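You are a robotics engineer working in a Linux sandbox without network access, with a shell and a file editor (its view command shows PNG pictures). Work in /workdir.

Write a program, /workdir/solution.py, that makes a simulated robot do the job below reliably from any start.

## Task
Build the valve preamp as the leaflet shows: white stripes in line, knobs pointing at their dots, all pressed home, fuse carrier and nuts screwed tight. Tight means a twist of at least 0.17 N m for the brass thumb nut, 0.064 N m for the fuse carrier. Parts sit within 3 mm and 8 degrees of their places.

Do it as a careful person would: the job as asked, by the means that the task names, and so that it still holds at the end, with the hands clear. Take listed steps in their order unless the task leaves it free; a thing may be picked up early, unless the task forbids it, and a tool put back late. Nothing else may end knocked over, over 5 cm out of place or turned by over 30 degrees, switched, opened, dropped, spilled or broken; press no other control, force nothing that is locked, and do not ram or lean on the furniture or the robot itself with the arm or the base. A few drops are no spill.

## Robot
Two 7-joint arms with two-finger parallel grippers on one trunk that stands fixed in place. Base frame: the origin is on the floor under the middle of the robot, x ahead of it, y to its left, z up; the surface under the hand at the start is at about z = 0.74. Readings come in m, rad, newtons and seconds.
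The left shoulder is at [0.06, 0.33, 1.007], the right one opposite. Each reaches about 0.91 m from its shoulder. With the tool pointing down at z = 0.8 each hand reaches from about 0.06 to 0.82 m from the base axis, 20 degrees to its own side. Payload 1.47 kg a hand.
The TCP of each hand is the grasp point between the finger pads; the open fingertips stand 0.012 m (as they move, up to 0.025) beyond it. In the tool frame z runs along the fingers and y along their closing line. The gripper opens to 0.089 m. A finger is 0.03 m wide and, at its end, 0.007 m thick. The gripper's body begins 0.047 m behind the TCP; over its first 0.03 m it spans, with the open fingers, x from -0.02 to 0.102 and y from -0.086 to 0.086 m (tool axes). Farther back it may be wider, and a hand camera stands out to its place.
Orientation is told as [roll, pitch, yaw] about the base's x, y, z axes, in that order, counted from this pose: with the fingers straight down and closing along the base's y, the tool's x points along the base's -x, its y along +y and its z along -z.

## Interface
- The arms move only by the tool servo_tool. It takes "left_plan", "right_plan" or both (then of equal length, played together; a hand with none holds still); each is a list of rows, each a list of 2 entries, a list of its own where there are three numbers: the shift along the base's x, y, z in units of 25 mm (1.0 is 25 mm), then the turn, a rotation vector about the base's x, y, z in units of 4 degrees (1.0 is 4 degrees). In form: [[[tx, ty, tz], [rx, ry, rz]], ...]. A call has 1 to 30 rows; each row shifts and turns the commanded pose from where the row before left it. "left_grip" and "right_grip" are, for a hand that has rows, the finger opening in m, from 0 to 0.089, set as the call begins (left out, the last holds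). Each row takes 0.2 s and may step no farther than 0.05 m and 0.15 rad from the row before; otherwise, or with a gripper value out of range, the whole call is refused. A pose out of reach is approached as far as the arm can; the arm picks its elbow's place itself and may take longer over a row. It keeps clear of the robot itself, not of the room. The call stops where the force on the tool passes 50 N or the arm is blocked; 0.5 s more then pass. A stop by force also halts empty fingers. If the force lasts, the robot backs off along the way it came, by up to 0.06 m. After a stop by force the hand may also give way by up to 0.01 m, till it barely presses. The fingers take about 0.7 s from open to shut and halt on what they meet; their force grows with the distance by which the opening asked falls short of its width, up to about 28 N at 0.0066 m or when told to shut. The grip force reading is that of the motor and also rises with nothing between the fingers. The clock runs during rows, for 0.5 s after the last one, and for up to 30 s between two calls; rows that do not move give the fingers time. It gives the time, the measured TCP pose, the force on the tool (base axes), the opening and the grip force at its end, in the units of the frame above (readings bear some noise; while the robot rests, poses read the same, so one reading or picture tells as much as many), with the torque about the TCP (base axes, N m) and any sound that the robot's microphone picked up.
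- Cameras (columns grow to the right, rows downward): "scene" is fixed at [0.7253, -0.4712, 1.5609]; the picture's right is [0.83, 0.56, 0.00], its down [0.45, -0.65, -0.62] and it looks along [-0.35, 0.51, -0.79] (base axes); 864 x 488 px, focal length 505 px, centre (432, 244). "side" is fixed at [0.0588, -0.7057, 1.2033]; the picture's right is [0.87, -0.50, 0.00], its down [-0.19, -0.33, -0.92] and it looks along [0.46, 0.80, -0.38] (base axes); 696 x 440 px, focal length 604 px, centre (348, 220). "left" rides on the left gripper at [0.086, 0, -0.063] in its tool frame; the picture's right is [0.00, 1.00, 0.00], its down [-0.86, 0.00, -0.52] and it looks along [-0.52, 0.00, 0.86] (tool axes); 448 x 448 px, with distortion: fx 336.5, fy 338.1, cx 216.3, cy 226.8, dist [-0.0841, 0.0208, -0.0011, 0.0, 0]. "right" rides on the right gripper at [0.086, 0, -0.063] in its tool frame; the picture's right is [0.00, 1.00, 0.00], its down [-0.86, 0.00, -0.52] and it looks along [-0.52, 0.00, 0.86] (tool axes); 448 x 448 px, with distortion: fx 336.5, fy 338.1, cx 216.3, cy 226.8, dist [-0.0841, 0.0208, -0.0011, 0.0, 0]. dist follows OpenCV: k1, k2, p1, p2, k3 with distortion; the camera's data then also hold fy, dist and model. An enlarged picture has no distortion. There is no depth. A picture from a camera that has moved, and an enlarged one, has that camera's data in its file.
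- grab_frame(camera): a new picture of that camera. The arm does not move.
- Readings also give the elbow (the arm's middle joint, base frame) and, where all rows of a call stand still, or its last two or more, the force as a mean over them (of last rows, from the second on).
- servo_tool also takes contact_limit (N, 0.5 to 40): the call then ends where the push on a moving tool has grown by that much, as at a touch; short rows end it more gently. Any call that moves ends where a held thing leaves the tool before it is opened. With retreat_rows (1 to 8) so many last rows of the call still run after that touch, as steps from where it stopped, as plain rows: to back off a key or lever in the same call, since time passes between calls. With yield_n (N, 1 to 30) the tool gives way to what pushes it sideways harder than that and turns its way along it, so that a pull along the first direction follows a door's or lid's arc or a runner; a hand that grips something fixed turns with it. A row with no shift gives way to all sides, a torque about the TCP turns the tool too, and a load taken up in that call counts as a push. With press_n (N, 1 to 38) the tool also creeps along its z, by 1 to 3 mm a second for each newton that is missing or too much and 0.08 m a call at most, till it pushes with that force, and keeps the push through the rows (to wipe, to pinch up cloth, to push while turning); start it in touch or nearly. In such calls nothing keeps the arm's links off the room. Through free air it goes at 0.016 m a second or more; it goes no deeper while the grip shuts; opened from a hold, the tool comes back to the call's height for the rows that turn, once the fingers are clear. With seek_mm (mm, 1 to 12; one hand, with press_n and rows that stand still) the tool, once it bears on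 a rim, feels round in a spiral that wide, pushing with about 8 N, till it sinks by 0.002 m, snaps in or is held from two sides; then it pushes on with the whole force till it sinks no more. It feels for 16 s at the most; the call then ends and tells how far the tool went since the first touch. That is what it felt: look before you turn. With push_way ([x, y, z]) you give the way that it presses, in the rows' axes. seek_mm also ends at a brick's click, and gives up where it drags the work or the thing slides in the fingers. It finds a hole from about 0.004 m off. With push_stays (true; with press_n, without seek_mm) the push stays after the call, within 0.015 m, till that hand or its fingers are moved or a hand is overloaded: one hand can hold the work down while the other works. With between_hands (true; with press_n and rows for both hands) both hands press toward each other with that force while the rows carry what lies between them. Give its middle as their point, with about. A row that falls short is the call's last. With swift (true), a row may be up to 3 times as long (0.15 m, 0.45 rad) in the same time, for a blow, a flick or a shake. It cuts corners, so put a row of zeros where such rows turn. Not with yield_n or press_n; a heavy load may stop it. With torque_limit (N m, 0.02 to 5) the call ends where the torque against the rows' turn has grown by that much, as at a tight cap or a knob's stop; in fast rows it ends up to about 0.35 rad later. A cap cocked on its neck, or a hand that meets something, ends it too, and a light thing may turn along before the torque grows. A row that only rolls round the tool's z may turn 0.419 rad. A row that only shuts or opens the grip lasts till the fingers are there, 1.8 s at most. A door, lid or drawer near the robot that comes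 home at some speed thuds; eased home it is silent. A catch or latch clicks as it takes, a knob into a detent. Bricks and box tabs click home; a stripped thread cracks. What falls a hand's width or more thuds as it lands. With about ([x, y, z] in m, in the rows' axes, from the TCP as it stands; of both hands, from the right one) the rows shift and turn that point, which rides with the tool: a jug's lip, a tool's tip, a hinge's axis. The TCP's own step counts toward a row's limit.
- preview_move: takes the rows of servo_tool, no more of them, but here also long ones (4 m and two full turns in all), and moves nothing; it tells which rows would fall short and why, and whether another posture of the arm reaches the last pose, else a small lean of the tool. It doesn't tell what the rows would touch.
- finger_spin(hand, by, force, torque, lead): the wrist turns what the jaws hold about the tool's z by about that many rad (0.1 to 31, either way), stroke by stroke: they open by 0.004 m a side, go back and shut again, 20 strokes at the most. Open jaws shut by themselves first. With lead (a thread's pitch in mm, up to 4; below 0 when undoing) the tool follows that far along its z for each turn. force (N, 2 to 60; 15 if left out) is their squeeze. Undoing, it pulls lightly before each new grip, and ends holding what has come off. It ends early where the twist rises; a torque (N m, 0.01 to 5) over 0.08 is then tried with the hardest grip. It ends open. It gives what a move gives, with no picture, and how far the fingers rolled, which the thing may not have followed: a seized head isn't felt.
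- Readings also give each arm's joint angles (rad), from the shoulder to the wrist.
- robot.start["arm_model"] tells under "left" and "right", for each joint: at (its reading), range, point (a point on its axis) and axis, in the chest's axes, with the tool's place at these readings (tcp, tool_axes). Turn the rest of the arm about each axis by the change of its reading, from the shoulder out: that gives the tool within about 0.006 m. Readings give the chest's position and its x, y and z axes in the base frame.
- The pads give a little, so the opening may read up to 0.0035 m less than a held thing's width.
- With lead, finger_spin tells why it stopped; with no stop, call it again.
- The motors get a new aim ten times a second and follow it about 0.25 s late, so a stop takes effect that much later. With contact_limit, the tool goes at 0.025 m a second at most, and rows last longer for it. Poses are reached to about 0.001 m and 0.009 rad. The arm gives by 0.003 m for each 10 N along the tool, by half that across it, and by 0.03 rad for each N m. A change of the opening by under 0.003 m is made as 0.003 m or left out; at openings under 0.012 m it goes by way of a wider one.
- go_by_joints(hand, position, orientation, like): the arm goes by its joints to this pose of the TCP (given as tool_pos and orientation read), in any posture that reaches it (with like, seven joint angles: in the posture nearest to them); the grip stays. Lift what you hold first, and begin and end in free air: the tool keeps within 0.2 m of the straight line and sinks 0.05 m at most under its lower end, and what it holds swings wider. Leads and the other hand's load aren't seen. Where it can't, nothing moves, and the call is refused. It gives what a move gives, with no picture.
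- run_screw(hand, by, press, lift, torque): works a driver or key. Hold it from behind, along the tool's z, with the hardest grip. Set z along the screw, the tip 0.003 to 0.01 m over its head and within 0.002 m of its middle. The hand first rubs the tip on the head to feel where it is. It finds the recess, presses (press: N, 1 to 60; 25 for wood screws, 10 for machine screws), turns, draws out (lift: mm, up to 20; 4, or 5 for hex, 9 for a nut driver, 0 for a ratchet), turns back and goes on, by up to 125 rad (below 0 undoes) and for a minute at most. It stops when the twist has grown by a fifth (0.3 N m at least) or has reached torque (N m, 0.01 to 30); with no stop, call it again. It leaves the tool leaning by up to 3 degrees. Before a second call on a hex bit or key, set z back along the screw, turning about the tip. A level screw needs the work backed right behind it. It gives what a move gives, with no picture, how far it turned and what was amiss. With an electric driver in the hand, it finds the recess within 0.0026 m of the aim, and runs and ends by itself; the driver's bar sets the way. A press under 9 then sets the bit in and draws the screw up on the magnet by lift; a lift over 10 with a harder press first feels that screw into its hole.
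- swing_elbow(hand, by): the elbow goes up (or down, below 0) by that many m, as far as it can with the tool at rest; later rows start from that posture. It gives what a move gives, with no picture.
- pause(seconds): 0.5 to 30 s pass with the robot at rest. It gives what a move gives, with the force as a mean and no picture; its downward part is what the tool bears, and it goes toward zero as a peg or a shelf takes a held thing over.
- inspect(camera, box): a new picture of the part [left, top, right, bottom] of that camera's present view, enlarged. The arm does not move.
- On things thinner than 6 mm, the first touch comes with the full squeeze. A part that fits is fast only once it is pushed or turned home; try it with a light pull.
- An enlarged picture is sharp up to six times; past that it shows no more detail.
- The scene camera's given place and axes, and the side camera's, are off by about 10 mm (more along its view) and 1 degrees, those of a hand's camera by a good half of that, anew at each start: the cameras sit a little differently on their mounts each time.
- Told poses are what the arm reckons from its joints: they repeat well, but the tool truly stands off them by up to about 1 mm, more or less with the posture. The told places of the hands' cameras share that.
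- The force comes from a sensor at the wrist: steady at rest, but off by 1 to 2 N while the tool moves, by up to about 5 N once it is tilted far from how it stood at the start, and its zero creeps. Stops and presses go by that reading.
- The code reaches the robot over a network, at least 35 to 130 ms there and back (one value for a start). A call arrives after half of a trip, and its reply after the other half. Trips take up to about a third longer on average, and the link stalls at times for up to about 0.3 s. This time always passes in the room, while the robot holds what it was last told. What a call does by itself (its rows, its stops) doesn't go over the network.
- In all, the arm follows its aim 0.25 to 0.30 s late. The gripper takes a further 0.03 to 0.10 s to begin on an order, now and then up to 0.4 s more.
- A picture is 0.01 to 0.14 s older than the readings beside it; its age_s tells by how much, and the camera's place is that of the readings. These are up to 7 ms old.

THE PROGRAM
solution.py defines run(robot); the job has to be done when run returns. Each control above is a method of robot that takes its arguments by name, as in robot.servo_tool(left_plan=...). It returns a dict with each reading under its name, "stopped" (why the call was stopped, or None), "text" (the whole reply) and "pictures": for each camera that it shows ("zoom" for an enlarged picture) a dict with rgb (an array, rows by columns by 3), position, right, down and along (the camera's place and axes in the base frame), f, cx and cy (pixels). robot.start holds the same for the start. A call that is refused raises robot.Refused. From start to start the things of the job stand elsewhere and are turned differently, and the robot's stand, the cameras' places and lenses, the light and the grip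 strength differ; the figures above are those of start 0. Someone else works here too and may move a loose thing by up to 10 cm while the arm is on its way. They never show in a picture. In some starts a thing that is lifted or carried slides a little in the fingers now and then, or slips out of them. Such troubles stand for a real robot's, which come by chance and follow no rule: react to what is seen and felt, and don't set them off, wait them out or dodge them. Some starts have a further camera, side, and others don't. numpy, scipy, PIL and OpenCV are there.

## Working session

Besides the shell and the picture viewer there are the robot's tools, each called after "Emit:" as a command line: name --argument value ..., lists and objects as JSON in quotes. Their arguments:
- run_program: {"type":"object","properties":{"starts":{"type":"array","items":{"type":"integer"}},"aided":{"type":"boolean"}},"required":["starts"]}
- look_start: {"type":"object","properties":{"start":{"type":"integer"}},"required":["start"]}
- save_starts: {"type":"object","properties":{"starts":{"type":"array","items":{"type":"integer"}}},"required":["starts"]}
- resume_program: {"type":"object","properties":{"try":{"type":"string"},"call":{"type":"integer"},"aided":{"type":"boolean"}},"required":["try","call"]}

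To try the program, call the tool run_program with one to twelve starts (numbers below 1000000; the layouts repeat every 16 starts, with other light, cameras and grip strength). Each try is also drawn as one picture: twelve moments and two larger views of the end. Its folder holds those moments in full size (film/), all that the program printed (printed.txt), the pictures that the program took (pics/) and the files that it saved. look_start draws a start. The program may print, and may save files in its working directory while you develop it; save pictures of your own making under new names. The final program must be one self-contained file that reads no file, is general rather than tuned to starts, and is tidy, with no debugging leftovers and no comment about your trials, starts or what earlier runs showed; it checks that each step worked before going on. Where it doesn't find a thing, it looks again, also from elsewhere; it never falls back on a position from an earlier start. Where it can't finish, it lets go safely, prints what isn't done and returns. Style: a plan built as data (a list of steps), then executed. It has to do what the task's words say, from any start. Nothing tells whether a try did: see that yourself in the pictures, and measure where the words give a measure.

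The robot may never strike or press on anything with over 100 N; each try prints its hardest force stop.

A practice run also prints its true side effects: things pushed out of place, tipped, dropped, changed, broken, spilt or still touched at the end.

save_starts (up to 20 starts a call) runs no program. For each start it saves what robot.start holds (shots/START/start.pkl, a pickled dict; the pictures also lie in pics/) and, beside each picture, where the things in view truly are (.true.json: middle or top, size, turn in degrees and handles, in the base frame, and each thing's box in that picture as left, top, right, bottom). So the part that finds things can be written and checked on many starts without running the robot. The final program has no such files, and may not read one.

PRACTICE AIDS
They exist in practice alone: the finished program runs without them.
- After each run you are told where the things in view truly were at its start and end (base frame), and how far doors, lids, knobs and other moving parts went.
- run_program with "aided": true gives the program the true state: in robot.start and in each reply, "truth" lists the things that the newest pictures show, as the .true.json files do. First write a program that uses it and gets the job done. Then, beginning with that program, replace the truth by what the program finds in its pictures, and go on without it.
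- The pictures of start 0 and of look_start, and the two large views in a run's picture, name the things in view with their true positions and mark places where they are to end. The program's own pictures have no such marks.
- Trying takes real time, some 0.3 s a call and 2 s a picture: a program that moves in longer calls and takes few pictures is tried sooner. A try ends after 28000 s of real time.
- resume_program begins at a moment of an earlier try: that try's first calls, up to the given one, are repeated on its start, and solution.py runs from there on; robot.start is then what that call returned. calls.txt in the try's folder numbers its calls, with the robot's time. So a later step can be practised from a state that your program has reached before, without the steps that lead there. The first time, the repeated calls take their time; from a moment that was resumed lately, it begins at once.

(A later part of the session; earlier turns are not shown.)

```bash
cd /workdir; cat src/h_plan.py
```

```text
# ---------------------------------------------------------------- choosing grips and moves

TURNS = 24
SPINS = frame(about_z(np.arange(TURNS) * 2 * np.pi / TURNS))
SPIN_SUMS = (np.arange(TURNS)[:, None] + np.arange(TURNS)) % TURNS
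FINGER_PLAY = 3.5 * MM
LEAST_GAP = 1.5 * MM
LEAST_SPARE_REACH = 0.012
MOST_TILT = 68 * DEG
MOVE_COST = 5.0
HOVER = 0.035


@dataclass
class Grip:
    """The tool's frame in the part's, how wide the part is there, and how poor a hold that is."""
    frame: np.ndarray
    width: float
    cost: float

    @property
    def opening(self):
        return min(self.width + 2 * FINGER_PLAY, FULL_OPENING)

    @property
    def balls(self):
        """The open hand, then the four corners of the fingertips as they are when shut on the part."""
        corners = grid([-PAD_HALF_WIDTH, PAD_HALF_WIDTH], [-self.width / 2, self.width / 2], [tip_depth(self.width)], [0])
        return np.vstack([finger_balls(self.opening), HOUSING_BALLS + [0, 0, 0, 3 * MM], corners])


def grip_at(R, tips, width, cost):
    return Grip(frame(R, np.array(tips) - tip_depth(width) * R[:, 2]), width, cost)


def slanted(slant):
    return rotation([0, -slant, 0]) @ FINGERS_DOWN


def side_grip(shape, slant, past, height):
    """A grip across a turned part with the fingers slanted from its axis, and the middle of their tips
    this far past the axis and this high up it; None if the pads would hold too little of it."""
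    R, tips = slanted(slant), [past, 0, height]
    z = np.arange(0, shape.length, 0.5 * MM)
    radius = np.max([r * ((z >= low) & (z <= high)) for low, high, r in shape.drums], 0)
    across, _, along = ((z[:, None] * UP - tips) @ R).T
    inset = np.minimum(PAD_HALF_WIDTH - np.abs(across), np.minimum(-along, PAD_LENGTH + along))
    widest = np.max(radius * (inset > -2 * MM))
    held = (inset > 1.5 * MM) & (radius > widest - 0.3 * MM)
    if widest < 0.009 or held.sum() < 10:
        return None
    lever = abs(z[held].mean() - shape.length / 2) * abs(np.sin(slant))
    return grip_at(R, tips, 2 * widest, 0.012 / np.ptp(z[held]) + 0.005 / inset[held].max() + lever / 0.04)


def grips_on(shape):
    """Grips across a part at all slants, and from end to end, also with the pads off to one side."""
    if shape is GUARD:
        return [grip_at(slanted(slant), [along, 0, corner + PAD_HALF_WIDTH * abs(np.sin(slant))], 2 * shape.radius,
                        abs(along) / 0.03 + corner / 0.005 + 2)
                for slant in np.array([0, -15, 15, -30, 30]) * DEG
                for along in np.arange(-2, 3) * 0.04 for corner in np.array([-6, -2.5, 2]) * MM]
    low = shape.drums[shape.drums[:, 2] > 0.009, 0].min()
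    heights = np.linspace(low + 2.5 * MM, shape.length - 2.5 * MM, 7)
    depths = np.linspace(3.5 * MM, shape.radius - 2 * MM, 3)
    deeper = shape.radius + np.array([1, 4] if shape.length < 0.04 else []) * MM
    asides = np.array([0, -6, 6, -11, 11]) * MM
    grips = []
    for slant in np.array([0, 15, 30, 38, 45, 52, 60, 72, 90, 108, 122, 135, 150, 165, 180]) * DEG:
        pasts = np.r_[depths, deeper] - PAD_HALF_WIDTH * abs(np.cos(slant)) if np.sin(slant) > 0.4 else asides
        for sign in ((1, -1) if np.sin(slant) > 0.01 else (1,)):
            grips += [side_grip(shape, sign * slant, sign * past, height) for past in pasts for height in heights]
    spans = [(0.0, depth, 3 + 0.008 / depth) for depth in depths]
    if low > 0.005 and shape.dome is None:
        spans.append((low, -shape.drums[0, 2] - LEAST_GAP, 7))
    for start, depth, cost in spans:
        if shape.length - start < FULL_OPENING - 0.005:
            grips += [grip_at(np.array([[0, sign, 0], [0, 0, sign], [1, 0, 0]], float).T,
                              [depth, aside, (start + shape.length) / 2], shape.length - start, cost + abs(aside) / 0.01)
                      for sign in (1, -1) for aside in asides]
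    return [grip for grip in grips if grip]


@dataclass(eq=False)
class Rest:
    """A pose in which a part may be left, from what height it may be let go, and how poor a choice it is."""
    pose: np.ndarray
    drop: float = 0.0
    in_hole: bool = False
    cost: float = 0.0


@dataclass
class Move:
    """One hand takes a part at the tool pose pick and lets it go at the tool pose put."""
    hand: Hand
    part: Part
    grip: Grip
    rest: Rest
    pick: np.ndarray
    put: np.ndarray

    @property
    def load(self):
        return np.pad(apply(inverse(self.grip.frame), self.part.kind.shape.skin), ((0, 0), (0, 1)))


def squared(part):
    """The part's pose as it rests; unless its mark is known, turned about its axis so that its y is level."""
    T, middle = part.pose, part.kind.shape.middle
    tilt = np.arccos(np.clip(T[2, 2], -1, 1))
    if np.sin(tilt) < 0.08:
        R = about_z(heading(T)) @ rotation([0, np.pi * (tilt > 1), 0])
    else:
        R = about_z(np.arctan2(T[1, 2], T[0, 2])) @ rotation([0, tilt, 0])
    return frame(R, point(T, *middle) - R @ middle)


def free_spots(bench, room, count):
    """The roomiest places on the mat, each with the radius that is free round it."""
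    step = 0.005
    xs, ys = np.arange(-0.405, 0.41, step), np.arange(-0.175, 0.365, step)
    places = apply(bench, grid(xs, ys, [0]))
    free = np.abs(room.height(places) - MAT) < MM
    space = ndimage.distance_transform_edt(free.reshape(len(xs), -1)).ravel() * step - step / 2
    merit, spots = np.minimum(space, 0.06) - 0.1 * ramp(places[:, 0], 0.55, 1.0), []
    for _ in range(count):
        k = merit.argmax()
        spots.append((places[k], space[k]))
        merit[distance(places, places[k]) < 0.09] = -1
    return spots


def upright_rests(kind, scene, room):
    """Free holes of the racks, or free spots of the mat, where a part of this kind stands."""
    radius = kind.shape.radius
    if kind.spigot:
        return [Rest(pose, kind.spigot - 7 * MM, True) for pose in scene.rack_poses(kind)
                if not room.overlap(point(pose, 0, 0, kind.spigot + radius + 0.004), radius + 0.003)]
    return [Rest(level(*place, heading(scene.bench)), 4 * MM, cost=0.02 / space)
            for place, space in free_spots(scene.bench, room, 8) if space > radius + 0.008]


def lying_rests(kind, scene, room):
    shape, rests = kind.shape, []
    for place, space in free_spots(scene.bench, room, 6):
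        for yaw in heading(scene.bench) + np.arange(8) * np.pi / 4:
            R = about_z(yaw) @ rotation([0, np.pi / 2, 0])
            pose = frame(R, place + shape.radius * UP - shape.length / 2 * R[:, 2])
            axis = apply(pose, np.linspace(0.2, 0.8, 4)[:, None] * shape.length * UP)
            if not room.overlap(axis + 0.012 * UP, shape.radius + 0.011).any():
                rests.append(Rest(pose, 6 * MM, cost=0.04 / space))
    return rests


class Planner:
    """Finds the first of the fewest and safest moves that bring a part to a goal.

    Its tables hold a cost for each hand, each grip and each of TURNS turns of that grip round the part.
    """

    def __init__(self, hands, scene, part):
        self.hands, self.scene, self.part = hands, scene, part
        self.room = scene.room(without=part)
        self.grips = grips_on(part.kind.shape)
        self.frames = SPINS @ np.array([grip.frame for grip in self.grips])[:, None]
        self.balls = np.array([grip.balls for grip in self.grips], np.float32)
        self.grip_costs = np.array([grip.cost for grip in self.grips])[:, None] + MOVE_COST
        self.turns = np.arange(TURNS) % (TURNS // 2 if part.kind.shape is GUARD else 1) == 0
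        self.start = squared(part)
        self.picks = self.table(Rest(self.start))[0]

    def table(self, rest, allowed=True):
        """The cost of holding the part at this rest, and how far above it the part must be let go."""
        T = rest.pose @ self.frames
        tilt = tilt_of(T)
        reach = np.array([np.minimum(*(hand.arm.spare_reach(moved(T, rise * UP)) for rise in (0, HOVER + 0.02)))
                          for hand in self.hands])
        g, k = np.nonzero(allowed & self.turns & (tilt < MOST_TILT) & (reach.max(0) > LEAST_SPARE_REACH))
        costs, drops = np.full(tilt.shape, np.inf), np.zeros(tilt.shape)
        if len(g):
            points, radii = apply(T[g, k].astype(np.float32), self.balls[g, :, :3]), self.balls[g, :, 3]
            fits = ~Room(self.part.kind.shape.prisms(rest.pose)).overlap(points[:, :-4], radii[:, :-4]).any(1)
            g, k, points, radii = g[fits], k[fits], points[fits], radii[fits]
            drops[g, k] = self.room.overlap(points, radii + LEAST_GAP).max(1)
            fits = drops[g, k] <= rest.drop
            g, k, points, radii = g[fits], k[fits], points[fits], radii[fits]
            costs[g, k] = 0.5 * (tilt[g, k] / 0.8) ** 2 + drops[g, k] / (4 * MM)
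            for gap in (3.5 * MM, 8 * MM):
                costs[g, k] += ramp(self.room.overlap(points, radii + gap).max(1) - drops[g, k], 0, 2 * gap)
        costs = costs + 2 * ramp(reach, 0.06, 0.01) + 0.3 * ramp(reach, 0.2, 0)
        return np.where(reach > LEAST_SPARE_REACH, costs, np.inf), drops

    def next_move(self, goal):
        """The move to make now, or None. The last move is made from an upright rest, with the hand nearly upright."""
        kind, slants = self.part.kind, tilt_of(self.frames)
        table, drops = self.table(goal, slants < 31 * DEG)
        right_way = np.arange(TURNS) == 0 if self.part.marked else self.turns
        options = [(goal, table + 8 * slants, drops, np.where(right_way, 0, np.inf))]
        move = self.choose(options) if self.part.upright else None
        tables = []
        for more_rests in (upright_rests, lying_rests):
            if move is None and options and kind.shape is not GUARD and np.isfinite(self.picks).any():
                onward = np.min([(table[..., SPIN_SUMS] + left).min(-1) for _, table, _, left in options], 0)
                onward = onward + self.grip_costs
                useful = np.isfinite(onward).any((0, 2)) | np.isfinite(self.picks).any((0, 2)) | (more_rests is upright_rests)
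                tables += [(rest, *self.table(rest, useful[:, None])) for rest in more_rests(kind, self.scene, self.room)]
                options = [(rest, table, drops, (table[..., SPIN_SUMS] + onward[:, :, None]).min((0, 1, 3))
                            + rest.cost + 1.5 * distance([self.start[:3, 3], goal.pose[:3, 3]], rest.pose[:3, 3]).sum())
                           for rest, table, drops in tables]
                move = self.choose(options)
        return move

    def move_aside(self, away_from):
        """A move that takes the part out of the way of another, or None."""
        for more_rests in (upright_rests, lying_rests):
            move = self.choose([(rest, *self.table(rest, np.isfinite(self.picks).any((0, 2))[:, None]), np.full(TURNS, rest.cost))
                                for rest in more_rests(self.part.kind, self.scene, self.room)
                                if distance(rest.pose[:2, 3], away_from.middle[:2]) > 0.1])
            if move:
                return move
        return None

    def choose(self, options):
        """The cheapest move that the arm can really make to one of these options:
        (rest, its table, its drops, the cost that is left for each turn of the part there)."""
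        h, g, k = np.nonzero(np.isfinite(self.picks))
        first = (self.picks + self.grip_costs)[h, g, k, None]
        totals = np.array([first + table[h[:, None], g[:, None], SPIN_SUMS[k]] + left for _, table, _, left in options])
        order = np.flatnonzero(np.isfinite(totals))
        refused = {hand: np.reshape(hand.failed_at, (-1, 4, 4)) for hand in self.hands}
        for index in order[totals.ravel()[order].argsort()[:20000]]:
            option, n, turn = np.unravel_index(index, totals.shape)
            rest, _, drops, _ = options[option]
            hand, spin = self.hands[h[n]], SPIN_SUMS[k[n], turn]
            move = Move(hand, self.part, self.grips[g[n]], rest, self.start @ self.frames[g[n], k[n]],
                        moved(rest.pose @ self.frames[g[n], spin], drops[g[n], spin] * UP))
            if not any(alike(pose, refused[hand]).any() for pose in (move.pick, move.put)):
                fault = self.first_fault(move)
                if fault is None:
                    return move
                refused[hand] = np.concatenate([refused[hand], fault[None]])
                if sum(map(len, refused.values())) > 60:
                    break
        return None

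    def first_fault(self, move):
        """The first of a move's two poses that the arm has no way to, or None."""
        arm, balls = move.hand.arm, hand_balls(move.grip.opening)
        there = route(arm, HOME_POSTURE, move.hand.home, moved(move.pick, HOVER * UP), balls, self.scene.room())
        joints = there and arm.follow(there[1], straight(there[0][-1], move.pick), self.room)
        if joints is None:
            return move.pick
        return None if route(arm, joints, move.pick, move.put, np.vstack([balls, move.load]), self.room) else move.put


def alike(T, others):
    return (distance(T[:3, 3], others[:, :3, 3]) < 0.05) & (np.abs(others - T)[:, :3, :3].max((1, 2)) < 0.17)
```

```bash
cd /workdir; cat src/j_job.py dev/wrap.py
```

```text
# ---------------------------------------------------------------- the job

@dataclass
class Step:
    """A part, the place of its foot on the chassis (mm), and how it goes home: pushed with a force (N)
    till it snaps in, or screwed down a thread (mm) till it takes a twist (N m). It first meets what
    takes it lead mm above its place, and needs the push for the last stiff mm."""
    name: str
    kind: str
    place: tuple
    lead: float = 20
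    stiff: float = 0.0
    push: float = 0.0
    thread: float = 0.0
    twist: float = 0.0

    @property
    def home(self):
        return frame(p=np.array(self.place) * MM)


PLAN = [
    Step('valve V1', 'small valve', (-70, 58, 51), stiff=5, push=25),
    Step('valve V2', 'small valve', (0, 58, 51), stiff=5, push=25),
    Step('valve V3', 'large valve', (70, 58, 51), stiff=5, push=25),
    Step('can over V1', 'can', (-70, 58, 51), lead=83, stiff=5, push=20),
    Step('can over V2', 'can', (0, 58, 51), lead=83, stiff=5, push=20),
    Step('capacitor C1', 'capacitor', (-25, 0, 52), stiff=5, push=25),
    Step('capacitor C2', 'capacitor', (40, 0, 52), stiff=5, push=25),
    Step('transformer T1', 'transformer', (-90, 0, 51), stiff=5, push=25),
    Step('fuse carrier F1', 'fuse carrier', (100, 0, 53), thread=3, twist=0.064),
    Step('knob GAIN', 'red knob', (-100, -58, 53), stiff=3, push=25),
    Step('knob TONE', 'blue knob', (-45, -58, 53), stiff=3, push=25),
    Step('knob LEVEL', 'yellow knob', (10, -58, 53), stiff=3, push=25),
    Step('valve guard', 'guard', (0, 58, 146)),
    Step('left thumb nut', 'nut', (-122, 58, 154), thread=6, twist=0.17),
    Step('right thumb nut', 'nut', (122, 58, 154), thread=6, twist=0.17)]

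MOST_MOVES = 12
STROKE_STEP = 8 * DEG
SEATED = 0.045
TWIST_MARGIN = 0.025


class Builder:
    """Carries out the steps."""

    def __init__(self, robot):
        self.link = Link(robot)
        self.hands = [Hand(self.link, side) for side in ('left', 'right')]
        self.observer = Observer(self.hands)
        self.scene = self.observer.scene
        self.carrying = None
        self.up_to_date = False

    def carry_out(self, step):
        """Makes moves till the step's part is home; False if it can't be brought there."""
        for hand in self.hands:
            hand.failed_at.clear()
        for _ in range(MOST_MOVES):
            try:
                self.clear_hands()
                if not self.up_to_date:
                    self.observer.survey()
                    self.up_to_date = True
                if self.part_of(step) is None:
                    self.advance(step)
                if self.part_of(step) is not None:
                    if step.twist:
                        self.screw(step, self.part_of(step))
                    return True
            except Trouble as trouble:
                print(f'{step.name}: {trouble}')
                self.up_to_date = False
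        return False

    def part_of(self, step):
        """The part that is in the step's place, or None."""
        return next((part for part in self.scene.fitted
                     if part.kind.name == step.kind and np.allclose(part.pose, step.home)), None)

    def clear_hands(self):
        """Sets down what is held, and parks the arms."""
        if self.carrying:
            self.put_back(self.carrying)
        for hand in self.hands:
            hand.park(self.observer.room)

    def put_back(self, move):
        """Returns the held part to where it was taken, or else lowers it till it touches something."""
        hand, part = move.hand, move.part
        try:
            if hand.opening > 0.004:
                hand.rise(HOVER)
                in_hole = bool(part.kind.spigot and part.upright)
                self.set_down(replace(move, put=move.pick, rest=Rest(move.pick @ inverse(move.grip.frame), 0, in_hole)))
        except Trouble:
            if hand.opening > 0.004:
                hand.play(straight(hand.pose, moved(hand.pose, (TABLE - hand.pose[2, 3]) * UP), 0.01), contact_limit=3)
        self.let_go(move)

    def let_go(self, move):
        self.carrying, move.hand.load = None, move.hand.load[:0]
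        move.hand.grip(move.grip.opening)
        move.hand.rise(HOVER)

    def advance(self, step):
        """Makes one move toward the step's goal."""
        kind, scene = KINDS[step.kind], self.scene
        goal = Rest(moved(scene.chassis @ step.home, step.thread * MM * UP))
        parts = sorted((part for part in scene.loose if part.kind is kind),
                       key=lambda part: (not part.upright, distance(part.middle, goal.pose[:3, 3])))
        if not parts:
            raise Trouble(f'no {kind.name} is to be seen')
        move = self.plan_move(parts, goal)
        move.hand.failed_at.append(move.pick)
        self.pick(move)
        move.hand.failed_at[-1] = move.put
        if move.rest is goal:
            self.fit_in(move, step)
        else:
            self.set_down(move)
            move.part.pose = move.rest.pose
            self.let_go(move)
        move.hand.failed_at.pop()

    def plan_move(self, parts, goal):
        """A move for one of these parts, or else one that takes a neighbour out of its way."""
        scene = self.scene
        for part in parts:
            self.observer.study(part)
            move = Planner(self.hands, scene, part).next_move(goal)
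            if move:
                return move
        if not any(hand.failed_at for hand in self.hands):
            for part in parts:
                for other in sorted(scene.loose, key=lambda other: distance(other.middle, part.middle))[1:]:
                    if distance(other.middle, part.middle) < 0.11 and other.kind.shape is not GUARD:
                        self.observer.study(other)
                        move = Planner(self.hands, scene, other).move_aside(part)
                        if move:
                            return move
        for hand in self.hands:
            hand.failed_at.clear()
        raise Trouble(f'there is no way to take the {parts[0].kind.name}')

    def pick(self, move):
        hand, part, room = move.hand, move.part, self.scene.room(without=move.part)
        opening = next((wide for wide in np.minimum(move.grip.opening + np.array([0.012, 0.006]), FULL_OPENING)
                        if not room.lift(move.pick, finger_balls(wide), 3 * MM)), move.grip.opening)
        hand.grip(opening)
        hand.travel(moved(move.pick, HOVER * UP), self.scene.room(), rest=2)
        move.pick = self.observer.check_before_pick(hand, part) @ inverse(squared(part)) @ move.pick
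        hand.settle(moved(move.pick, HOVER * UP))
        if hand.feel(move.pick, 4) and hand.pose[2, 3] > move.pick[2, 3] + 1.5 * MM:
            hand.rise(HOVER)
            raise Trouble(f'the fingers met something on their way to the {part.kind.name}')
        hand.settle(move.pick)
        hand.grip(0)
        if not -4 * MM < hand.opening - move.grip.width < 3 * MM:
            hand.grip(opening)
            hand.rise(HOVER)
            raise Trouble(f'the {part.kind.name} was not gripped as planned')
        self.carrying, hand.load = move, move.load
        hand.rise(HOVER)

    def carry(self, move, shape, base, rise):
        """Brings the part over its rest on the chassis or the mat (shape, at base) and lines it up by sight.
        Gives the tool's pose for the part at the rest, and the base's pose as seen."""
        hand, part = move.hand, move.part
        hand.travel(moved(move.put, rise * UP), self.scene.room(without=part), rest=2)
        if hand.opening < move.grip.width - 4 * MM:
            raise Trouble(f'the {part.kind.name} slipped out of the fingers')
        planned = inverse(move.grip.frame)
        held = self.observer.held_pose(hand, part.kind.shape, planned)
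        seen, score = self.observer.check_before_put(hand, shape, base, move.rest.pose[:3, 3], part)
        if shape is CHASSIS_DETAIL and score < 0.6:
            raise Trouble('the chassis has moved')
        target = moved(move.put @ planned, (move.rest.pose[2, 3] - (move.put @ planned)[2, 3]) * UP)
        return seen @ inverse(base) @ target @ inverse(held), seen

    def set_down(self, move):
        """Lowers the part onto the mat or into a hole."""
        hand, kind, rest = move.hand, move.part.kind, move.rest
        depth = kind.spigot * rest.in_hole
        put, _ = self.carry(move, BENCH, self.scene.bench, depth + 0.02)
        drop = self.scene.room(without=move.part).lift(put, move.grip.balls, LEAST_GAP)
        for offset in np.vstack([np.zeros(3), ring(0, 0, 0, 1.7 * MM, 6)[:, :3], ring(0, 0, 0, 3.2 * MM, 9)[:, :3]]):
            aim = moved(put, offset)
            hand.settle(moved(aim, max(depth + 0.005, drop) * UP))
            hand.feel(moved(aim, (drop if drop else -3 * MM) * UP), 2.5, 0.002)
            short = hand.pose[2, 3] - put[2, 3]
            if short < max(drop + MM, depth - 4 * MM, 4 * MM):
                return
            if not rest.in_hole:
                break
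            hand.move(straight(hand.pose, moved(aim, (depth + 0.005) * UP)))
        raise Trouble(f'the {kind.name} would not go down')

    def fit_in(self, move, step):
        """Lowers the part into its place, feeling for the way in, pushes it home and lets it go."""
        hand, part, link = move.hand, move.part, self.link
        put, self.scene.chassis = self.carry(move, CHASSIS_DETAIL, self.scene.chassis, (step.lead + 15) * MM)
        hand.settle(moved(put, (step.lead + 3) * MM * UP))
        link.snapped = False
        entered = put[2, 3] + step.stiff * MM + 2.5 * MM
        hand.feel(moved(put, -3 * MM * UP), 7 if step.push else 3, 0.003)
        if hand.pose[2, 3] > entered and not link.snapped:
            hand.play(rest=3, press_n=10 if step.push else 8, seek_mm=3.5, push_way=DOWN)
        if hand.pose[2, 3] > entered + 0.5 * MM and not link.snapped:
            raise Trouble(f'the {step.kind} would not go in')
        if step.push:
            hand.push(step.push, max(hand.pose[2, 3] - put[2, 3], 0) + 2 * MM)
        self.let_go(move)
        part.pose = self.scene.chassis @ step.home
        if step.push and not link.snapped:
            self.press_top(hand, part, put)
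        self.scene.loose.remove(part)
        self.scene.fitted.append(Part(part.kind, step.home))

    def press_top(self, hand, part, like):
        """Pushes a part home with the shut fingertips, with the tool turned like this."""
        R, top = like[:3, :3], point(part.pose, 0, 0, part.kind.shape.length)
        lowest = [-(PAD_HALF_WIDTH - 2 * MM) * np.sign(R[2, 0]) * (abs(R[2, 0]) > 0.1), 0, tip_depth(0)]
        pose = frame(R, top - R @ lowest)
        if self.scene.room(without=part).lift(pose, hand_balls(0), LEAST_GAP):
            raise Trouble(f'there is no room to push the {part.kind.name} home')
        hand.travel(moved(pose, 0.02 * UP), self.scene.room())
        hand.grip(0)
        hand.feel(moved(pose, -4 * MM * UP), 3)
        for force in (26, 36):
            if not self.link.snapped:
                hand.push(force, 8 * MM)
        hand.rise(HOVER)
        if not self.link.snapped:
            raise Trouble(f'the {part.kind.name} did not snap in')

    def plan_strokes(self, part):
        """The hand and the tool's poses for the longest clockwise stroke that there is room for."""
        shape, room = part.kind.shape, self.scene.room(without=part)
        seat = self.scene.chassis @ part.pose
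        low = shape.drums[shape.main, 0]
        strokes = []
        for slant in np.array([0, -15, 15, -30, 30]) * DEG:
            grip = grip_at(slanted(slant), [0.02 * np.sin(slant), 0, low + 2.5 * MM + PAD_HALF_WIDTH * abs(np.sin(slant))],
                           2 * shape.radius, 0)
            poses = seat @ frame(about_z(-np.arange(90) * STROKE_STEP)) @ grip.frame
            clear = room.lift(poses, grip.balls, LEAST_GAP) + room.lift(moved(poses, 0.01 * UP), grip.balls, 4 * MM) == 0
            for hand in self.hands:
                free = clear & (hand.arm.spare_reach(poses) > LEAST_SPARE_REACH)
                for first in range(45):
                    for count in range(np.cumprod(free[first:first + 25]).sum(), 4, -5):
                        strokes.append((12 / count + 6 * abs(slant) + distance(hand.arm.shoulder, seat[:3, 3]),
                                        hand, grip, poses[first:first + count]))
        for _, hand, grip, poses in sorted(strokes, key=lambda stroke: stroke[0]):
            way = route(hand.arm, hand.joints, hand.pose, poses[0], hand_balls(grip.opening), self.scene.room())
            if way and hand.arm.follow(way[1], poses, room) is not None:
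                return hand, grip, poses
        raise Trouble(f'there is no room to turn the {part.kind.name}')

    def screw(self, step, part):
        """Turns the part stroke by stroke, with a grip no harder than it needs, till it twice takes the step's twist."""
        self.clear_hands()
        hand, grip, stroke = self.plan_strokes(part)
        hand.grip(grip.opening + 0.002)
        hand.travel(moved(stroke[0], HOVER * UP), self.scene.room())
        try:
            if hand.feel(stroke[0], 4):
                raise Trouble(f'the fingers met something on their way to the {step.kind}')
            squeeze, twists, turned = 3 * MM, [0, 0], 0
            while min(twists[-2:]) < step.twist + TWIST_MARGIN:
                if turned > (step.thread + 3) * 2 * np.pi or sum(twist > SEATED for twist in twists) > 10:
                    raise Trouble(f'the {step.kind} does not come tight')
                way = stroke[:5] if twists[-1] > SEATED else stroke
                hand.twist(-np.arange(1, len(way)) * STROKE_STEP, grip.width - squeeze)
                if abs(hand.opening - grip.width) > 2.5 * MM:
                    self.scene.fitted.remove(part)
                    raise Trouble(f'the {step.kind} is not in its place')
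                drift, loaded = hand.pose[:3, 3] - way[-1, :3, 3], hand.torque
                hand.grip(grip.opening)
                twists.append(loaded - hand.torque)
                turned += (len(way) - 1) * STROKE_STEP
                if SEATED < twists[-1] < step.twist + TWIST_MARGIN:
                    squeeze += 2 * MM
                stroke = moved(stroke, np.clip(drift, -1.5 * MM, 1.5 * MM) * [0.6, 0.6, 0])
                hand.move(stroke[len(way) - 1::-1])
        finally:
            hand.grip(grip.opening)
            hand.rise(HOVER)

    def build(self, steps):
        """Carries out the steps in their order; gives those that are not done."""
        done = 0
        while done < len(steps) and self.carry_out(steps[done]):
            done += 1
        try:
            self.clear_hands()
        except Trouble as trouble:
            print(trouble)
        return steps[done:]


def run(robot):
    undone = Builder(robot).build(PLAN)
    print('Not done: ' + ', '.join(step.name for step in undone) if undone else 'The preamp is built.')


# ================= DEV LOGGING (not part of the final program)
import pickle, time, traceback
np.set_printoptions(precision=1, suppress=True, linewidth=200)
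LOG = open('log.txt', 'w')
STATE = {'n': 0, 't': 0, 'truth': {}, 'pics': 0}
def log(*a):
    print('[%d %.0fs]' % (STATE['n'], STATE['t']), *a, file=LOG, flush=True)
def _ps(T):
    y, l = yaw_and_lean(T); return '(%.1f %.1f %.1f y%.1f l%.1f,%.1f)' % (*T[:3, 3] * 1e3, y / DEG, *l[:2] / DEG)
def _pp(T):
    return '(%.1f %.1f %.1f h%.1f ax %.2f %.2f %.2f)' % (*T[:3, 3] * 1e3, heading(T) / DEG, *T[:3, 2])
_call = Link.call
def call(self, control, **a):
    STATE['n'] += 1
    r = _call(self, control, **a)
    STATE['t'] = r.get('time_s', STATE['t'])
    if control == 'inspect': STATE['pics'] += 1
    if 'left_tool_pos' in r and control != 'inspect':
        side = a.get('hand') or ('left' if 'left_plan' in a else 'right'); h = STATE['hands'][side]
        o = {k: (round(v, 4) if isinstance(v, float) else v) for k, v in a.items() if 'plan' not in k and k not in ('position', 'orientation', 'like', 'push_way')}
        extra = [l for l in r['text'].split('\n') if 'heard' in l or 'first touch' in l]
        log('   ', control[:5], side[0], len(a.get(side + '_plan', [])), o or '', _ps(h.pose), 'F', h.reading('contact_force'), 'Mz %.3f' % h.reading('wrist_torque')[2], 'w %.1f' % (h.opening * 1e3),
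            (r['stopped'] or '').split('hand): ')[-1][:50], *[e[:110] for e in extra])
    return r
Link.call = call
def spy(owner, name, show):
    f = getattr(owner, name) if owner else globals()[name]
    def g(*a, **k):
        t = time.process_time(); r = f(*a, **k)
        try:
            s = show(r, *a)
            if s: log(name, s, '%.1fs' % (time.process_time() - t))
        except Exception: log(traceback.format_exc())
        return r
    setattr(owner, name, g) if owner else globals().__setitem__(name, g)
def _move(m):
    return m and '%s %s w%.1f c%.1f pick %s put %s hole=%s' % (m.hand.side, m.part.kind.name, m.grip.width * 1e3, m.grip.cost, _ps(m.pick), _ps(m.put), m.rest.in_hole)
def _diff(a, b):
    return 'd %s r %s' % ((b[:3, 3] - a[:3, 3]) * 1e3, rotation_vector(b[:3, :3] @ a[:3, :3].T) / DEG)
LAST = {}
spy(None, 'likeness', lambda r, *a: LAST.__setitem__('like', r))
spy(None, 'match', lambda r, *a: LAST.__setitem__('match', LAST.get('match', [])[-1:] + [round(float(r), 2)]))
spy(None, 'find_mark', lambda r, *a: LAST.__setitem__('mark', '%.0f %.3f' % (r[0] / DEG, r[1])))
spy(None, 'examine', lambda r, *a: LAST.__setitem__('exam', LAST.get('exam', [])[-1:] + [round(float(r[0]), 2)]))
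spy(Observer, 'survey', lambda r, o: 'chassis %s bench %s\n' % (_pp(o.scene.chassis), _pp(o.scene.bench)) + ' '.join('%s %s' % (p.kind.name, p.middle * 1e3) for p in o.scene.loose))
spy(Observer, 'calibrate', lambda r, o, *a: '%s %s' % ([h.mount_error * 1e3 for h in o.hands], LAST['match']))
spy(Observer, 'study', lambda r, o, p: '%s %s mid %s %s mark %s' % (p.kind.name, _pp(p.pose), p.middle * 1e3, LAST['exam'], LAST.get('mark') if p.marked else None))
spy(Observer, 'check_before_pick', lambda r, o, h, p: '%s like %.2f' % (_diff(squared(p), r), LAST['like']))
spy(Observer, 'held_pose', lambda r, o, h, s, held: '%s %s' % (_diff(held, r), LAST['match']))
spy(Observer, 'check_before_put', lambda r, o, h, s, T, target, p: 'd %s yaw %.2f match %.2f' % ((point(r[0] @ inverse(T), *target) - target) * 1e3, wrap(heading(r[0]) - heading(T)) / DEG, r[1]))
spy(Builder, 'plan_move', lambda r, *a: _move(r))
spy(Builder, 'carry', lambda r, *a: 'put ' + _ps(r[0]))
spy(Builder, 'plan_strokes', lambda r, *a: '%s %s %d' % (r[0].side, _ps(r[2][0]), len(r[2])))
_print = print
def print(*a, **k):
    _print(*a, **k)
    if 'file' not in k: log('!!!', *a)
def _dump(b):
    sc = b.scene
    return dict(bench=sc.bench, chassis=sc.chassis, loose=[(p.kind.name, p.pose) for p in sc.loose], fitted=[(p.kind.name, p.pose) for p in sc.fitted],
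                mount=[h.mount_error for h in b.hands], surveys=b.observer.surveys)
_carry_out = Builder.carry_out
def carry_out(self, step):
    STATE['hands'] = {h.side: h for h in self.hands}
    log('=== STEP', step.name)
    STATE.setdefault('saves', {})[step.name] = (STATE['n'], _dump(self)); pickle.dump(STATE['saves'], open('saves.pkl', 'wb'))
    try: return _carry_out(self, step)
    except Exception: log(traceback.format_exc()); raise
Builder.carry_out = carry_out
_VIEWS = open('views.bin', 'wb')
_view_init = View.__init__
def view_init(self, shot, hand):
    _view_init(self, shot, hand); self.n = STATE['n']
    z = {k: v for k, v in shot.items() if k != 'rgb'}; z['rgb'] = cv2.imencode('.jpg', shot['rgb'], [1, 97])[1]
    pickle.dump((self.n, hand.side, z, hand.pose, hand.opening, hand.mount_error.copy()), _VIEWS); _VIEWS.flush()
View.__init__ = view_init
_EV = open('events.bin', 'wb')
def event(tag, **k):
    pickle.dump((STATE['n'], tag, k), _EV); _EV.flush()
spy(Observer, 'study', lambda r, o, p: event('study', kind=p.kind.name, pose=p.pose, marked=p.marked))
spy(Observer, 'check_before_pick', lambda r, o, h, p: event('hover', kind=p.kind.name, pose=r))
spy(Observer, 'held_pose', lambda r, o, h, s, held: event('held', kind=[k for k in KINDS if KINDS[k].shape is s][0], pose=h.pose @ r, before=h.pose @ held))
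spy(Observer, 'check_before_put', lambda r, o, h, s, T, target, p: event('base', kind='chassis' if s is CHASSIS_DETAIL else 'bench', pose=r[0]))
spy(Builder, 'advance', lambda r, b, s: event('scene', scene=_dump(b)))
spy(Observer, 'survey', lambda r, o: event('scene', scene=dict(bench=o.scene.bench, chassis=o.scene.chassis, loose=[(p.kind.name, p.pose) for p in o.scene.loose], fitted=[(p.kind.name, p.pose) for p in o.scene.fitted], mount=[h.mount_error for h in o.hands])))
_builder_init = Builder.__init__
def builder_init(self, robot):
    pickle.dump({k: v for k, v in robot.start.items() if k in ('arm_model', 'pictures', 'chest axes', 'chest position')}, open('start.pkl', 'wb'))
    _builder_init(self, robot)
Builder.__init__ = builder_init
```

```bash
cd /workdir; cat lg.sh fits.sh dev/lab.py dev/resume.py exp/lim.py; ./fits.sh 034
```

```text
#!/bin/bash
# lg.sh START [lo hi]: the log of the newest run of a start; without a range only the headlines
d=$(ls -d /workdir/runs/*_start$1 | sort | tail -1)
if [ -z "$2" ]; then grep -v '^\[[0-9]* [0-9]*s\]     ' $d/log.txt | grep -v '^guard \[' | cut -c1-200
else awk -v a=$2 -v b=$3 '{split($1,x,"["); n=x[2]+0; if (n>=a && n<=b) print}' $d/log.txt | sed -e 's/the force on the tool changed.*/TOUCH/' -e 's/it sank and bears again, or is held from two sides/SANK/' -e 's/the [a-z]* tool went since the first touch/went/' -e 's/^\(\[[0-9]*\) [0-9]*s\]  */\1] /' -e 's/servo //' -e "s/'//g" | cut -c1-210; fi
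#!/bin/bash
# fits.sh RUNPREFIX: one line per run with the presses
python - "$@" <<'P'
import sys,glob,re
for d in sorted(glob.glob('/workdir/runs/'+sys.argv[1]+'*'),key=lambda d:int(d.split('start')[-1])):
    o=''; z=0; tw=[]
    def flush():
        global o,tw
        if tw: o+=' %dx[%s]'%(len(tw),' '.join(tw[-3:])); tw=[]
    for l in open(d+'/log.txt'):
        if '=== STEP' in l: flush(); o+='|'+l.split()[-1]+':'
        elif 'carry put' in l: z=float(l.split('(')[1].split()[2]); 
        elif 'servo' in l and 'yield_n' in l and '_grip' in l: tw.append(l.split('Mz ')[1][:5].replace('0.','.').strip()[:3])
        elif 'servo' in l and ('press_n' in l or 'yield_n' in l or re.search(r"'contact_limit': (3|7|2.5)}",l)):
            zz=float(l.split('(')[1].split()[2])-z; k='S' if 'seek' in l else 'p' if 'yield' in l else 'h' if '2.5' in l.split('(')[0] else 't'
            o+=' %s%.0f%s%s'%(k,zz,'*' if 'snap' in l else '','!' if 'passed' in l else '')
        elif '!!!' in l: flush(); o+=' <%s>'%l.split('!!! ')[-1].split(': ',1)[-1].strip()[:44]
        last=l
    print(d.split('start')[-1],last.split(']')[0]+']',o)
P
"dev harness: loads src modules in one namespace and builds Views from the datasets"
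import sys,glob,os,pickle,time; sys.path[:0]=['/workdir','/workdir/dev']
import ds; from mont import mont
TABLE=0.74; MAT=0.752
for f in sorted(glob.glob('/workdir/src/*.py')): exec(compile(open(f).read(),f,'exec'),globals())
np.set_printoptions(precision=2,suppress=True,linewidth=220)
class FakeHand:
    def __init__(s,side): s.side=side; s.mount_error=np.zeros(7)
def dataset(s,cal=True,tags=None):
    V,T,T1,L=ds.load2(s); H={k:FakeHand(k) for k in('left','right')}; out={}; C=None
    if cal and os.path.exists(f'/workdir/data/cal{s}.pkl'):
        C,H['left'].mount_error,H['right'].mount_error=pickle.load(open(f'/workdir/data/cal{s}.pkl','rb'))
    for tag,side,z,P,w in V:
        if tags is not None and tag not in tags: continue
        h=H[side]; h.pose=P; h.opening=w; v=View(z,h); v.rgb=z['rgb']; out.setdefault(tag,[]).append(v)
    return out,T,H,C,T1
def draw(v,shape,T,room=None,im=None,col=(0,255,255),r=1):
    im=(np.clip(v.image**2*1.0,0,1)**.75*255).astype(np.uint8)[...,::-1].copy() if im is None else im
    for u in v.trace(shape,T,room)[1]: cv2.circle(im,tuple(np.round(u*16).astype(int)),r*10,col,-1,cv2.LINE_AA,4)
    return im
def plane(v,T,xr,yr,res):
    X,Y=np.meshgrid(np.arange(xr[0],xr[1],res),np.arange(yr[1],yr[0],-res)); uv=v.project(apply(T,np.stack([X,Y,0*X],-1).reshape(-1,3)).reshape(X.shape+(3,))).astype(np.float32)
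    return cv2.remap(v.rgb,uv,None,cv2.INTER_CUBIC)[...,::-1].copy()
STARTS=[s for s in range(16,32) if glob.glob(f'/workdir/runs/*_start{s}/views.pkl')]
def shape_of(name):
    for k,v in (('small v',SMALL_VALVE),('large v',LARGE_VALVE),('transformer',TRANSFORMER),('screening',CAN),('capacitor',CAPACITOR),('fuse',FUSE),('nut',NUT),*[(c+' pointer',KNOBS[c]) for c in KNOBS]):
        if k in name: return v
def bench_of(T):
    a,b=np.array(T[4]['centre']),np.array(T[9]['centre']); yaw=np.arctan2(*(b-a)[1::-1]); B=level(*(a+b)[:2]/2,.752,yaw); return moved(B,-.03*B[:3,1])
def gt(s): return pickle.load(open(f'/workdir/data/gt{s}.pkl','rb'))
def stream(f):
    f=open(f,'rb')
    while True:
        try: yield pickle.load(f)
        except Exception: return
def run_dir(r):
    r=str(r); return sorted(glob.glob(f'/workdir/runs/{r}*' if '_' in r else f'/workdir/runs/*_start{r}'))[-1]
def run_views(r,lo=0,hi=10**9):
    out={}; rows=list(stream(run_dir(r)+'/views.bin')); H={k:FakeHand(k) for k in('left','right')}
    for n,side,z,P,w,me in rows: H[side].mount_error=me
    for n,side,z,P,w,me in rows:
        if lo<=n<=hi:
            h=H[side]; h.pose=P; h.opening=w; z=dict(z,rgb=cv2.imdecode(z['rgb'],1)); v=View(z,h); v.rgb=z['rgb']; v.n=n; out[n]=v
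    return out
def run_events(r): return list(stream(run_dir(r)+'/events.bin'))
def scene_from(d):
    sc=Scene(None,None,[],[]); sc.bench,sc.chassis=d['bench'],d['chassis']; sc.loose=[Part(KINDS[k],P) for k,P in d['loose']]; sc.fitted=[Part(KINDS[k],P) for k,P in d['fitted']]; return sc
def shape_named(k): return {'chassis':CHASSIS_DETAIL,'bench':BENCH}.get(k) or KINDS[k].shape
"resume.py RUN CALL [exp file]: builds a solution.py that goes on from that call of that run"
from lab import *
import base64, subprocess
d=run_dir(sys.argv[1]); n=int(sys.argv[2]); s=int(d.split('start')[-1])
st=pickle.load(open(d+'/start.pkl','rb')) if os.path.exists(d+'/start.pkl') else pickle.load(open(f'/workdir/shots/{s}/start.pkl','rb'))
keep={'arm_model':st['arm_model'],'pictures':{k:dict(f=float(st['pictures'][k]['f']),cx=float(st['pictures'][k]['cx']),cy=float(st['pictures'][k]['cy']),rgb=np.zeros((1,448),np.uint8)) for k in('left','right')},'chest axes':st['chest axes'],'chest position':st['chest position']}
sc=[e for e in run_events(sys.argv[1]) if e[1]=='scene' and e[0]<=n][-1]; print('scene of call',sc[0],'fitted',len(sc[2]['scene']['fitted']),'->',os.path.basename(d))
blob=base64.b64encode(pickle.dumps((keep,sc[2]['scene']))).decode()
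txt=f'''
import base64
def restored(robot):
    keep, d = pickle.loads(base64.b64decode({blob!r}))
    robot.start.update(keep); STATE['n'] = {n}
    b = Builder(robot); sc = b.scene; sc.bench, sc.chassis = d['bench'], d['chassis']
    sc.loose = [Part(KINDS[k], P) for k, P in d['loose']]; sc.fitted = [Part(KINDS[k], P) for k, P in d['fitted']]
    for h, m in zip(b.hands, d['mount']): h.mount_error = m
    b.observer.surveys = 1; b.up_to_date = True; STATE['hands'] = {{h.side: h for h in b.hands}}
    if 'left_tool_pos' not in robot.start: b.hands[0].link.call('pause', seconds=0.5)
    event('scene', scene=d)
    return b
def run(robot):
    b = restored(robot)
    if 'experiment' in globals(): return experiment(b)
    log("undone", [s.name for s in b.build(PLAN[globals().get("FIRST", len(b.scene.fitted)):])])
'''
open('/workdir/exp/_resume.py','w').write(txt+(open('/workdir/'+sys.argv[3]).read() if len(sys.argv)>3 else ''))
subprocess.run(['/workdir/build.sh','dev','exp/_resume.py'])
MOST_MOVES = 6
0 [1321 3254s] |V1: t6 p-0*|V2: t12 S6 p0*|V3: t5 p-0*|V1: h0 h1 t13 S-0 p-10*|V2: h-0 t13 S1 p-1*|C1: t6 p0*|C2: t7 p1*|T1: h10 h9 h-1 t6 p-0*|F1: h-1 h5 t0 13x[.03 .20 .21]|GAIN: t12 S1 p-1*|TONE: t1 p-4*|LEVEL: t2 p-1*|guard: t-1|nut: t0 25x[.22 .05 .14] <the nut does not come tight> 11x[.14 .14 .15] <the nut does not come tight> 11x[.16 .13 .09] <the nut does not come tight> 15x[.12 .06 .16] <the nut does not come tight> 4x[.08 .25 .27]|nut: t-0 17x[.14 .22 .21] <The preamp is built.>
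1 [1187 2944s] |V1: t6 p-0*|V2: h11 h12 h11 h1 t6 p0*|V3: t7 p0*|V1: h-0 h1 t1 p-3*|V2: h-0 t13 S1 p-6*|C1: t7 p1*|C2: t7 p1*|T1: h10 h11 h11 h10 h-1 t6 p0*|F1: h-0 h7 t-0 14x[.08 .15 .09]|GAIN: t1 p-3*|TONE: t2 p-2*|LEVEL: t1 p-8*|guard: t-1|nut: t0 20x[.16 .25 .28]|nut: t0 23x[.10 .08 .15] <the nut does not come tight> 13x[.13 .20 .19] <the nut does not come tight> 7x[.00 .19 .22] <The preamp is built.>
2 [1498 3742s] |V1: t7 p0*|V2: t6 p0*|V3: t12 S6 p0*|V1: h0 t13 S1 p-5*|V2: h-0 t1 p-1*|C1: t6 p-0*|C2: t10 S1 p-1*|T1: h11 h9 t12 S4 p-9 t42 p39*|F1: h-0 h7 t0 11x[.02 .13 .17]|GAIN: t12 S1 p-8*|TONE: t2 p-2*|LEVEL: t2 p-2*|guard: t-0|nut: t4 S-1 23x[.18 .25 .24]|nut: t0 22x[.10 .15 .17] <the nut does not come tight> 13x[.11 .01 .22] <the nut does not come tight> 20x[.28 -.0 .20] <the nut does not come tight> 15x[.02 .22 .03] <the nut does not come tight> 13x[.08 .12 .08] <the nut does not come tight> 16x[.09 .04 .10] <the nut does not come tight> <right thumb nut>
3 [414 754s] |V1: <the left camera could not be calibrated> <the left camera could not be calibrated> <the left camera could not be calibrated> <the left camera could not be calibrated> <the left camera could not be calibrated> <the left camera could not be calibrated> <valve V1, valve V2, valve V3, can over V1, c>
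4 [1834 4466s] |V1: t5 p-1*|V2: t5 p-0*|V3: t6 p0*|V1: h1 t1 p-4*|V2: h0 t13 S-1* p-1|C1: t7 p1*|C2: t6 p1*|T1: h12 h14 h14 h13 h11 h12 h14 h14 h14 h14 h12 h13 h14 h14 h14 h14 <the transformer would not go down> h0 h0 t12 S5 p0*|F1: h9 t0 11x[-.0 .09 .12]|GAIN: t2 p-5*|TONE: t2 p-3*|LEVEL: t3 p1*|guard: t11 S0|nut: t4 S-2 18x[-.0 .04 -.0] <the nut does not come tight> 11x[.07 .15 .18] <the nut does not come tight> 12x[.26 .17 .19] <the nut does not come tight> 5x[.20 .26 .24]|nut: t4 S-0 25x[.11 .07 .18] <the nut does not come tight> 16x[.25 .09 .29] <the nut does not come tight> 11x[.14 .20 .21] <the nut does not come tight> 18x[.09 .30 .12] <the nut does not come tight> 11x[.15 .27 .21] <the nut does not come tight> 4x[.19 .27 .25] <The preamp is built.>
5 [1570 3942s] |V1: t5 p-1*|V2: h1 t5 p-1*|V3: t12 S5 p-0*|V1: h0 t1 p-0*|V2: h-0 t0 p-1*|C1: t10 S4 p-7*|C2: t6 p1*|T1: <the transformer has moved> h0 t29 S28 <the transformer would not go in> t27 h-1 t11 S2 p-1*|F1: h0 h5 t0 11x[-.0 .08 .12]|GAIN: <the right hand was stopped: stopped in row 7> h-0 h-3 t1 p-6*|TONE: t13 S1 p-1*|LEVEL: t14 S3 p-6*|guard: t-1|nut: t-0 17x[.00 -.0 -.0] <the nut does not come tight> 16x[.17 .24 .24]|nut: <the right hand was stopped: stopped in row 7> t1 23x[.19 .24 .16] <the nut does not come tight> 5x[.17 .31 .29] <The preamp is built.>
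6 [1069 2705s] |V1: t6 p1*|V2: t6 p-1*|V3: t6 p0*|V1: h-0 t12 S0 p-2*|V2: h0 t0 t0 p-1*|C1: t7 p1*|C2: t7 p0*|T1: h-1 h10 h10 h11 h11 h-0 t4 p-1*|F1: t0 13x[.03 .18 .15]|GAIN: t11 S-0* p-1|TONE: t12 S0* p-0|LEVEL: t2 p-3*|guard: t1|nut: t-1 23x[.23 .26 .27] <the nut does not come tight> 11x[.32 .25 .25] <the nut does not come tight> 6x[.20 .25 .27]|nut: t3 S-2 18x[.18 .22 .26] <The preamp is built.>
7 [1077 2874s] |V1: t6 p0*|V2: h1 t12 S5 p1*|V3: t13 S6 p0*|V1: h-1 t2 p-4*|V2: h0 t1 p-6*|C1: t7 p1*|C2: t10 S4 p0*|T1: h0 t11 S4 p-12*|F1: t-0 11x[.00 .10 .15]|GAIN: h2 t12 S1* p-5|TONE: t1 p-2*|LEVEL: t12 S1 p-5*|guard: t16 S-1|nut: t0 17x[.05 -.0 .02] <the nut does not come tight> 14x[.18 .25 .23]|nut: t0 19x[.00 .02 .03] <the nut does not come tight> 6x[.14 .20 .20] <The preamp is built.>
8 [1249 3173s] |V1: h-1 h-0 h-0 t12 S6 p-0*|V2: h-1 t12 S5 p-1*|V3: t10 S6 p0*|V1: h-0 h1 t0 t0 p-8*|V2: h-0 t29 S0 p-1*|C1: t6 p0*|C2: t7 p1*|T1: h-0 t6 p-0*|F1: h-2 h9 t18 S0 15x[.07 .14 .11]|GAIN: t1 p-2*|TONE: t11 S0 p-1*|LEVEL: t11 S0* p-4|guard: t-0|nut: t-0 22x[.17 .25 .20] <the nut does not come tight> 14x[.17 .18 .17] <the nut does not come tight> 7x[.18 .25 .21]|nut: t-0 18x[.18 .29 .28] <The preamp is built.>
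10 [562 1314s] |V1: h13 h13 h13 h13 h1 t6 p-0*|V2: h10 h13 h12 h11 h0 t5 p-1*|V3: t7 p0*|V1: h-1 h0 t1 p-2*|V2: h-1 t2 p-0*|C1: t6 p-0*|C2: t10 S4 p-10*|T1: h-0 t6 p0*|F1: <the right hand fell short> <the right hand fell short> <the right hand fell short> <the right hand fell short> <the right hand fell short> <the right hand fell short> <the right hand fell short> <fuse carrier F1, knob GAIN, knob TONE, knob >
12 [1264 3270s] |V1: t10 S5 p0*|V2: h2 t6 p0*|V3: t6 p-0*|V1: h-1 t13 S-0 p-10*|V2: h0 t1 p-4*|C1: t7 p1*|C2: t8 S2* p1|T1: h-0 t11 S4 p-0*|F1: h-1 h4 t0 13x[.06 .07 .09]|GAIN: t11 S1* p-4|TONE: t2 p-6*|LEVEL: t2 p-0*|guard: t0|nut: t-1 25x[.08 .13 .08] <the nut does not come tight> 17x[.13 .22 .14] <the nut does not come tight> 11x[.21 .24 .14] <the nut does not come tight> 10x[.18 .28 .32]|nut: t-1 23x[.14 .22 .21] <The preamp is built.>
15 [1139 2547s] |V1: t6 p-1*|V2: h3 t12 S6 p0*|V3: t6 p0*|V1: h0 h0 t-0 t-0 p-8*|V2: h1 h0 t12 S-1* p-2|C1: t6 p0*|C2: t10 S4 p-8*|T1: h-0 h0 t6 p0*|F1: h-0 h5 t0 11x[.01 .09 .12]|GAIN: t2 p-1*|TONE: t1 p-6*|LEVEL: <the yellow knob is not where it was seen> <the yellow knob is not where it was seen> <the yellow knob is not where it was seen> <the yellow knob is not where it was seen> <the yellow knob is not where it was seen> <the yellow knob is not where it was seen> <knob LEVEL, valve guard, left thumb nut, rig>
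```

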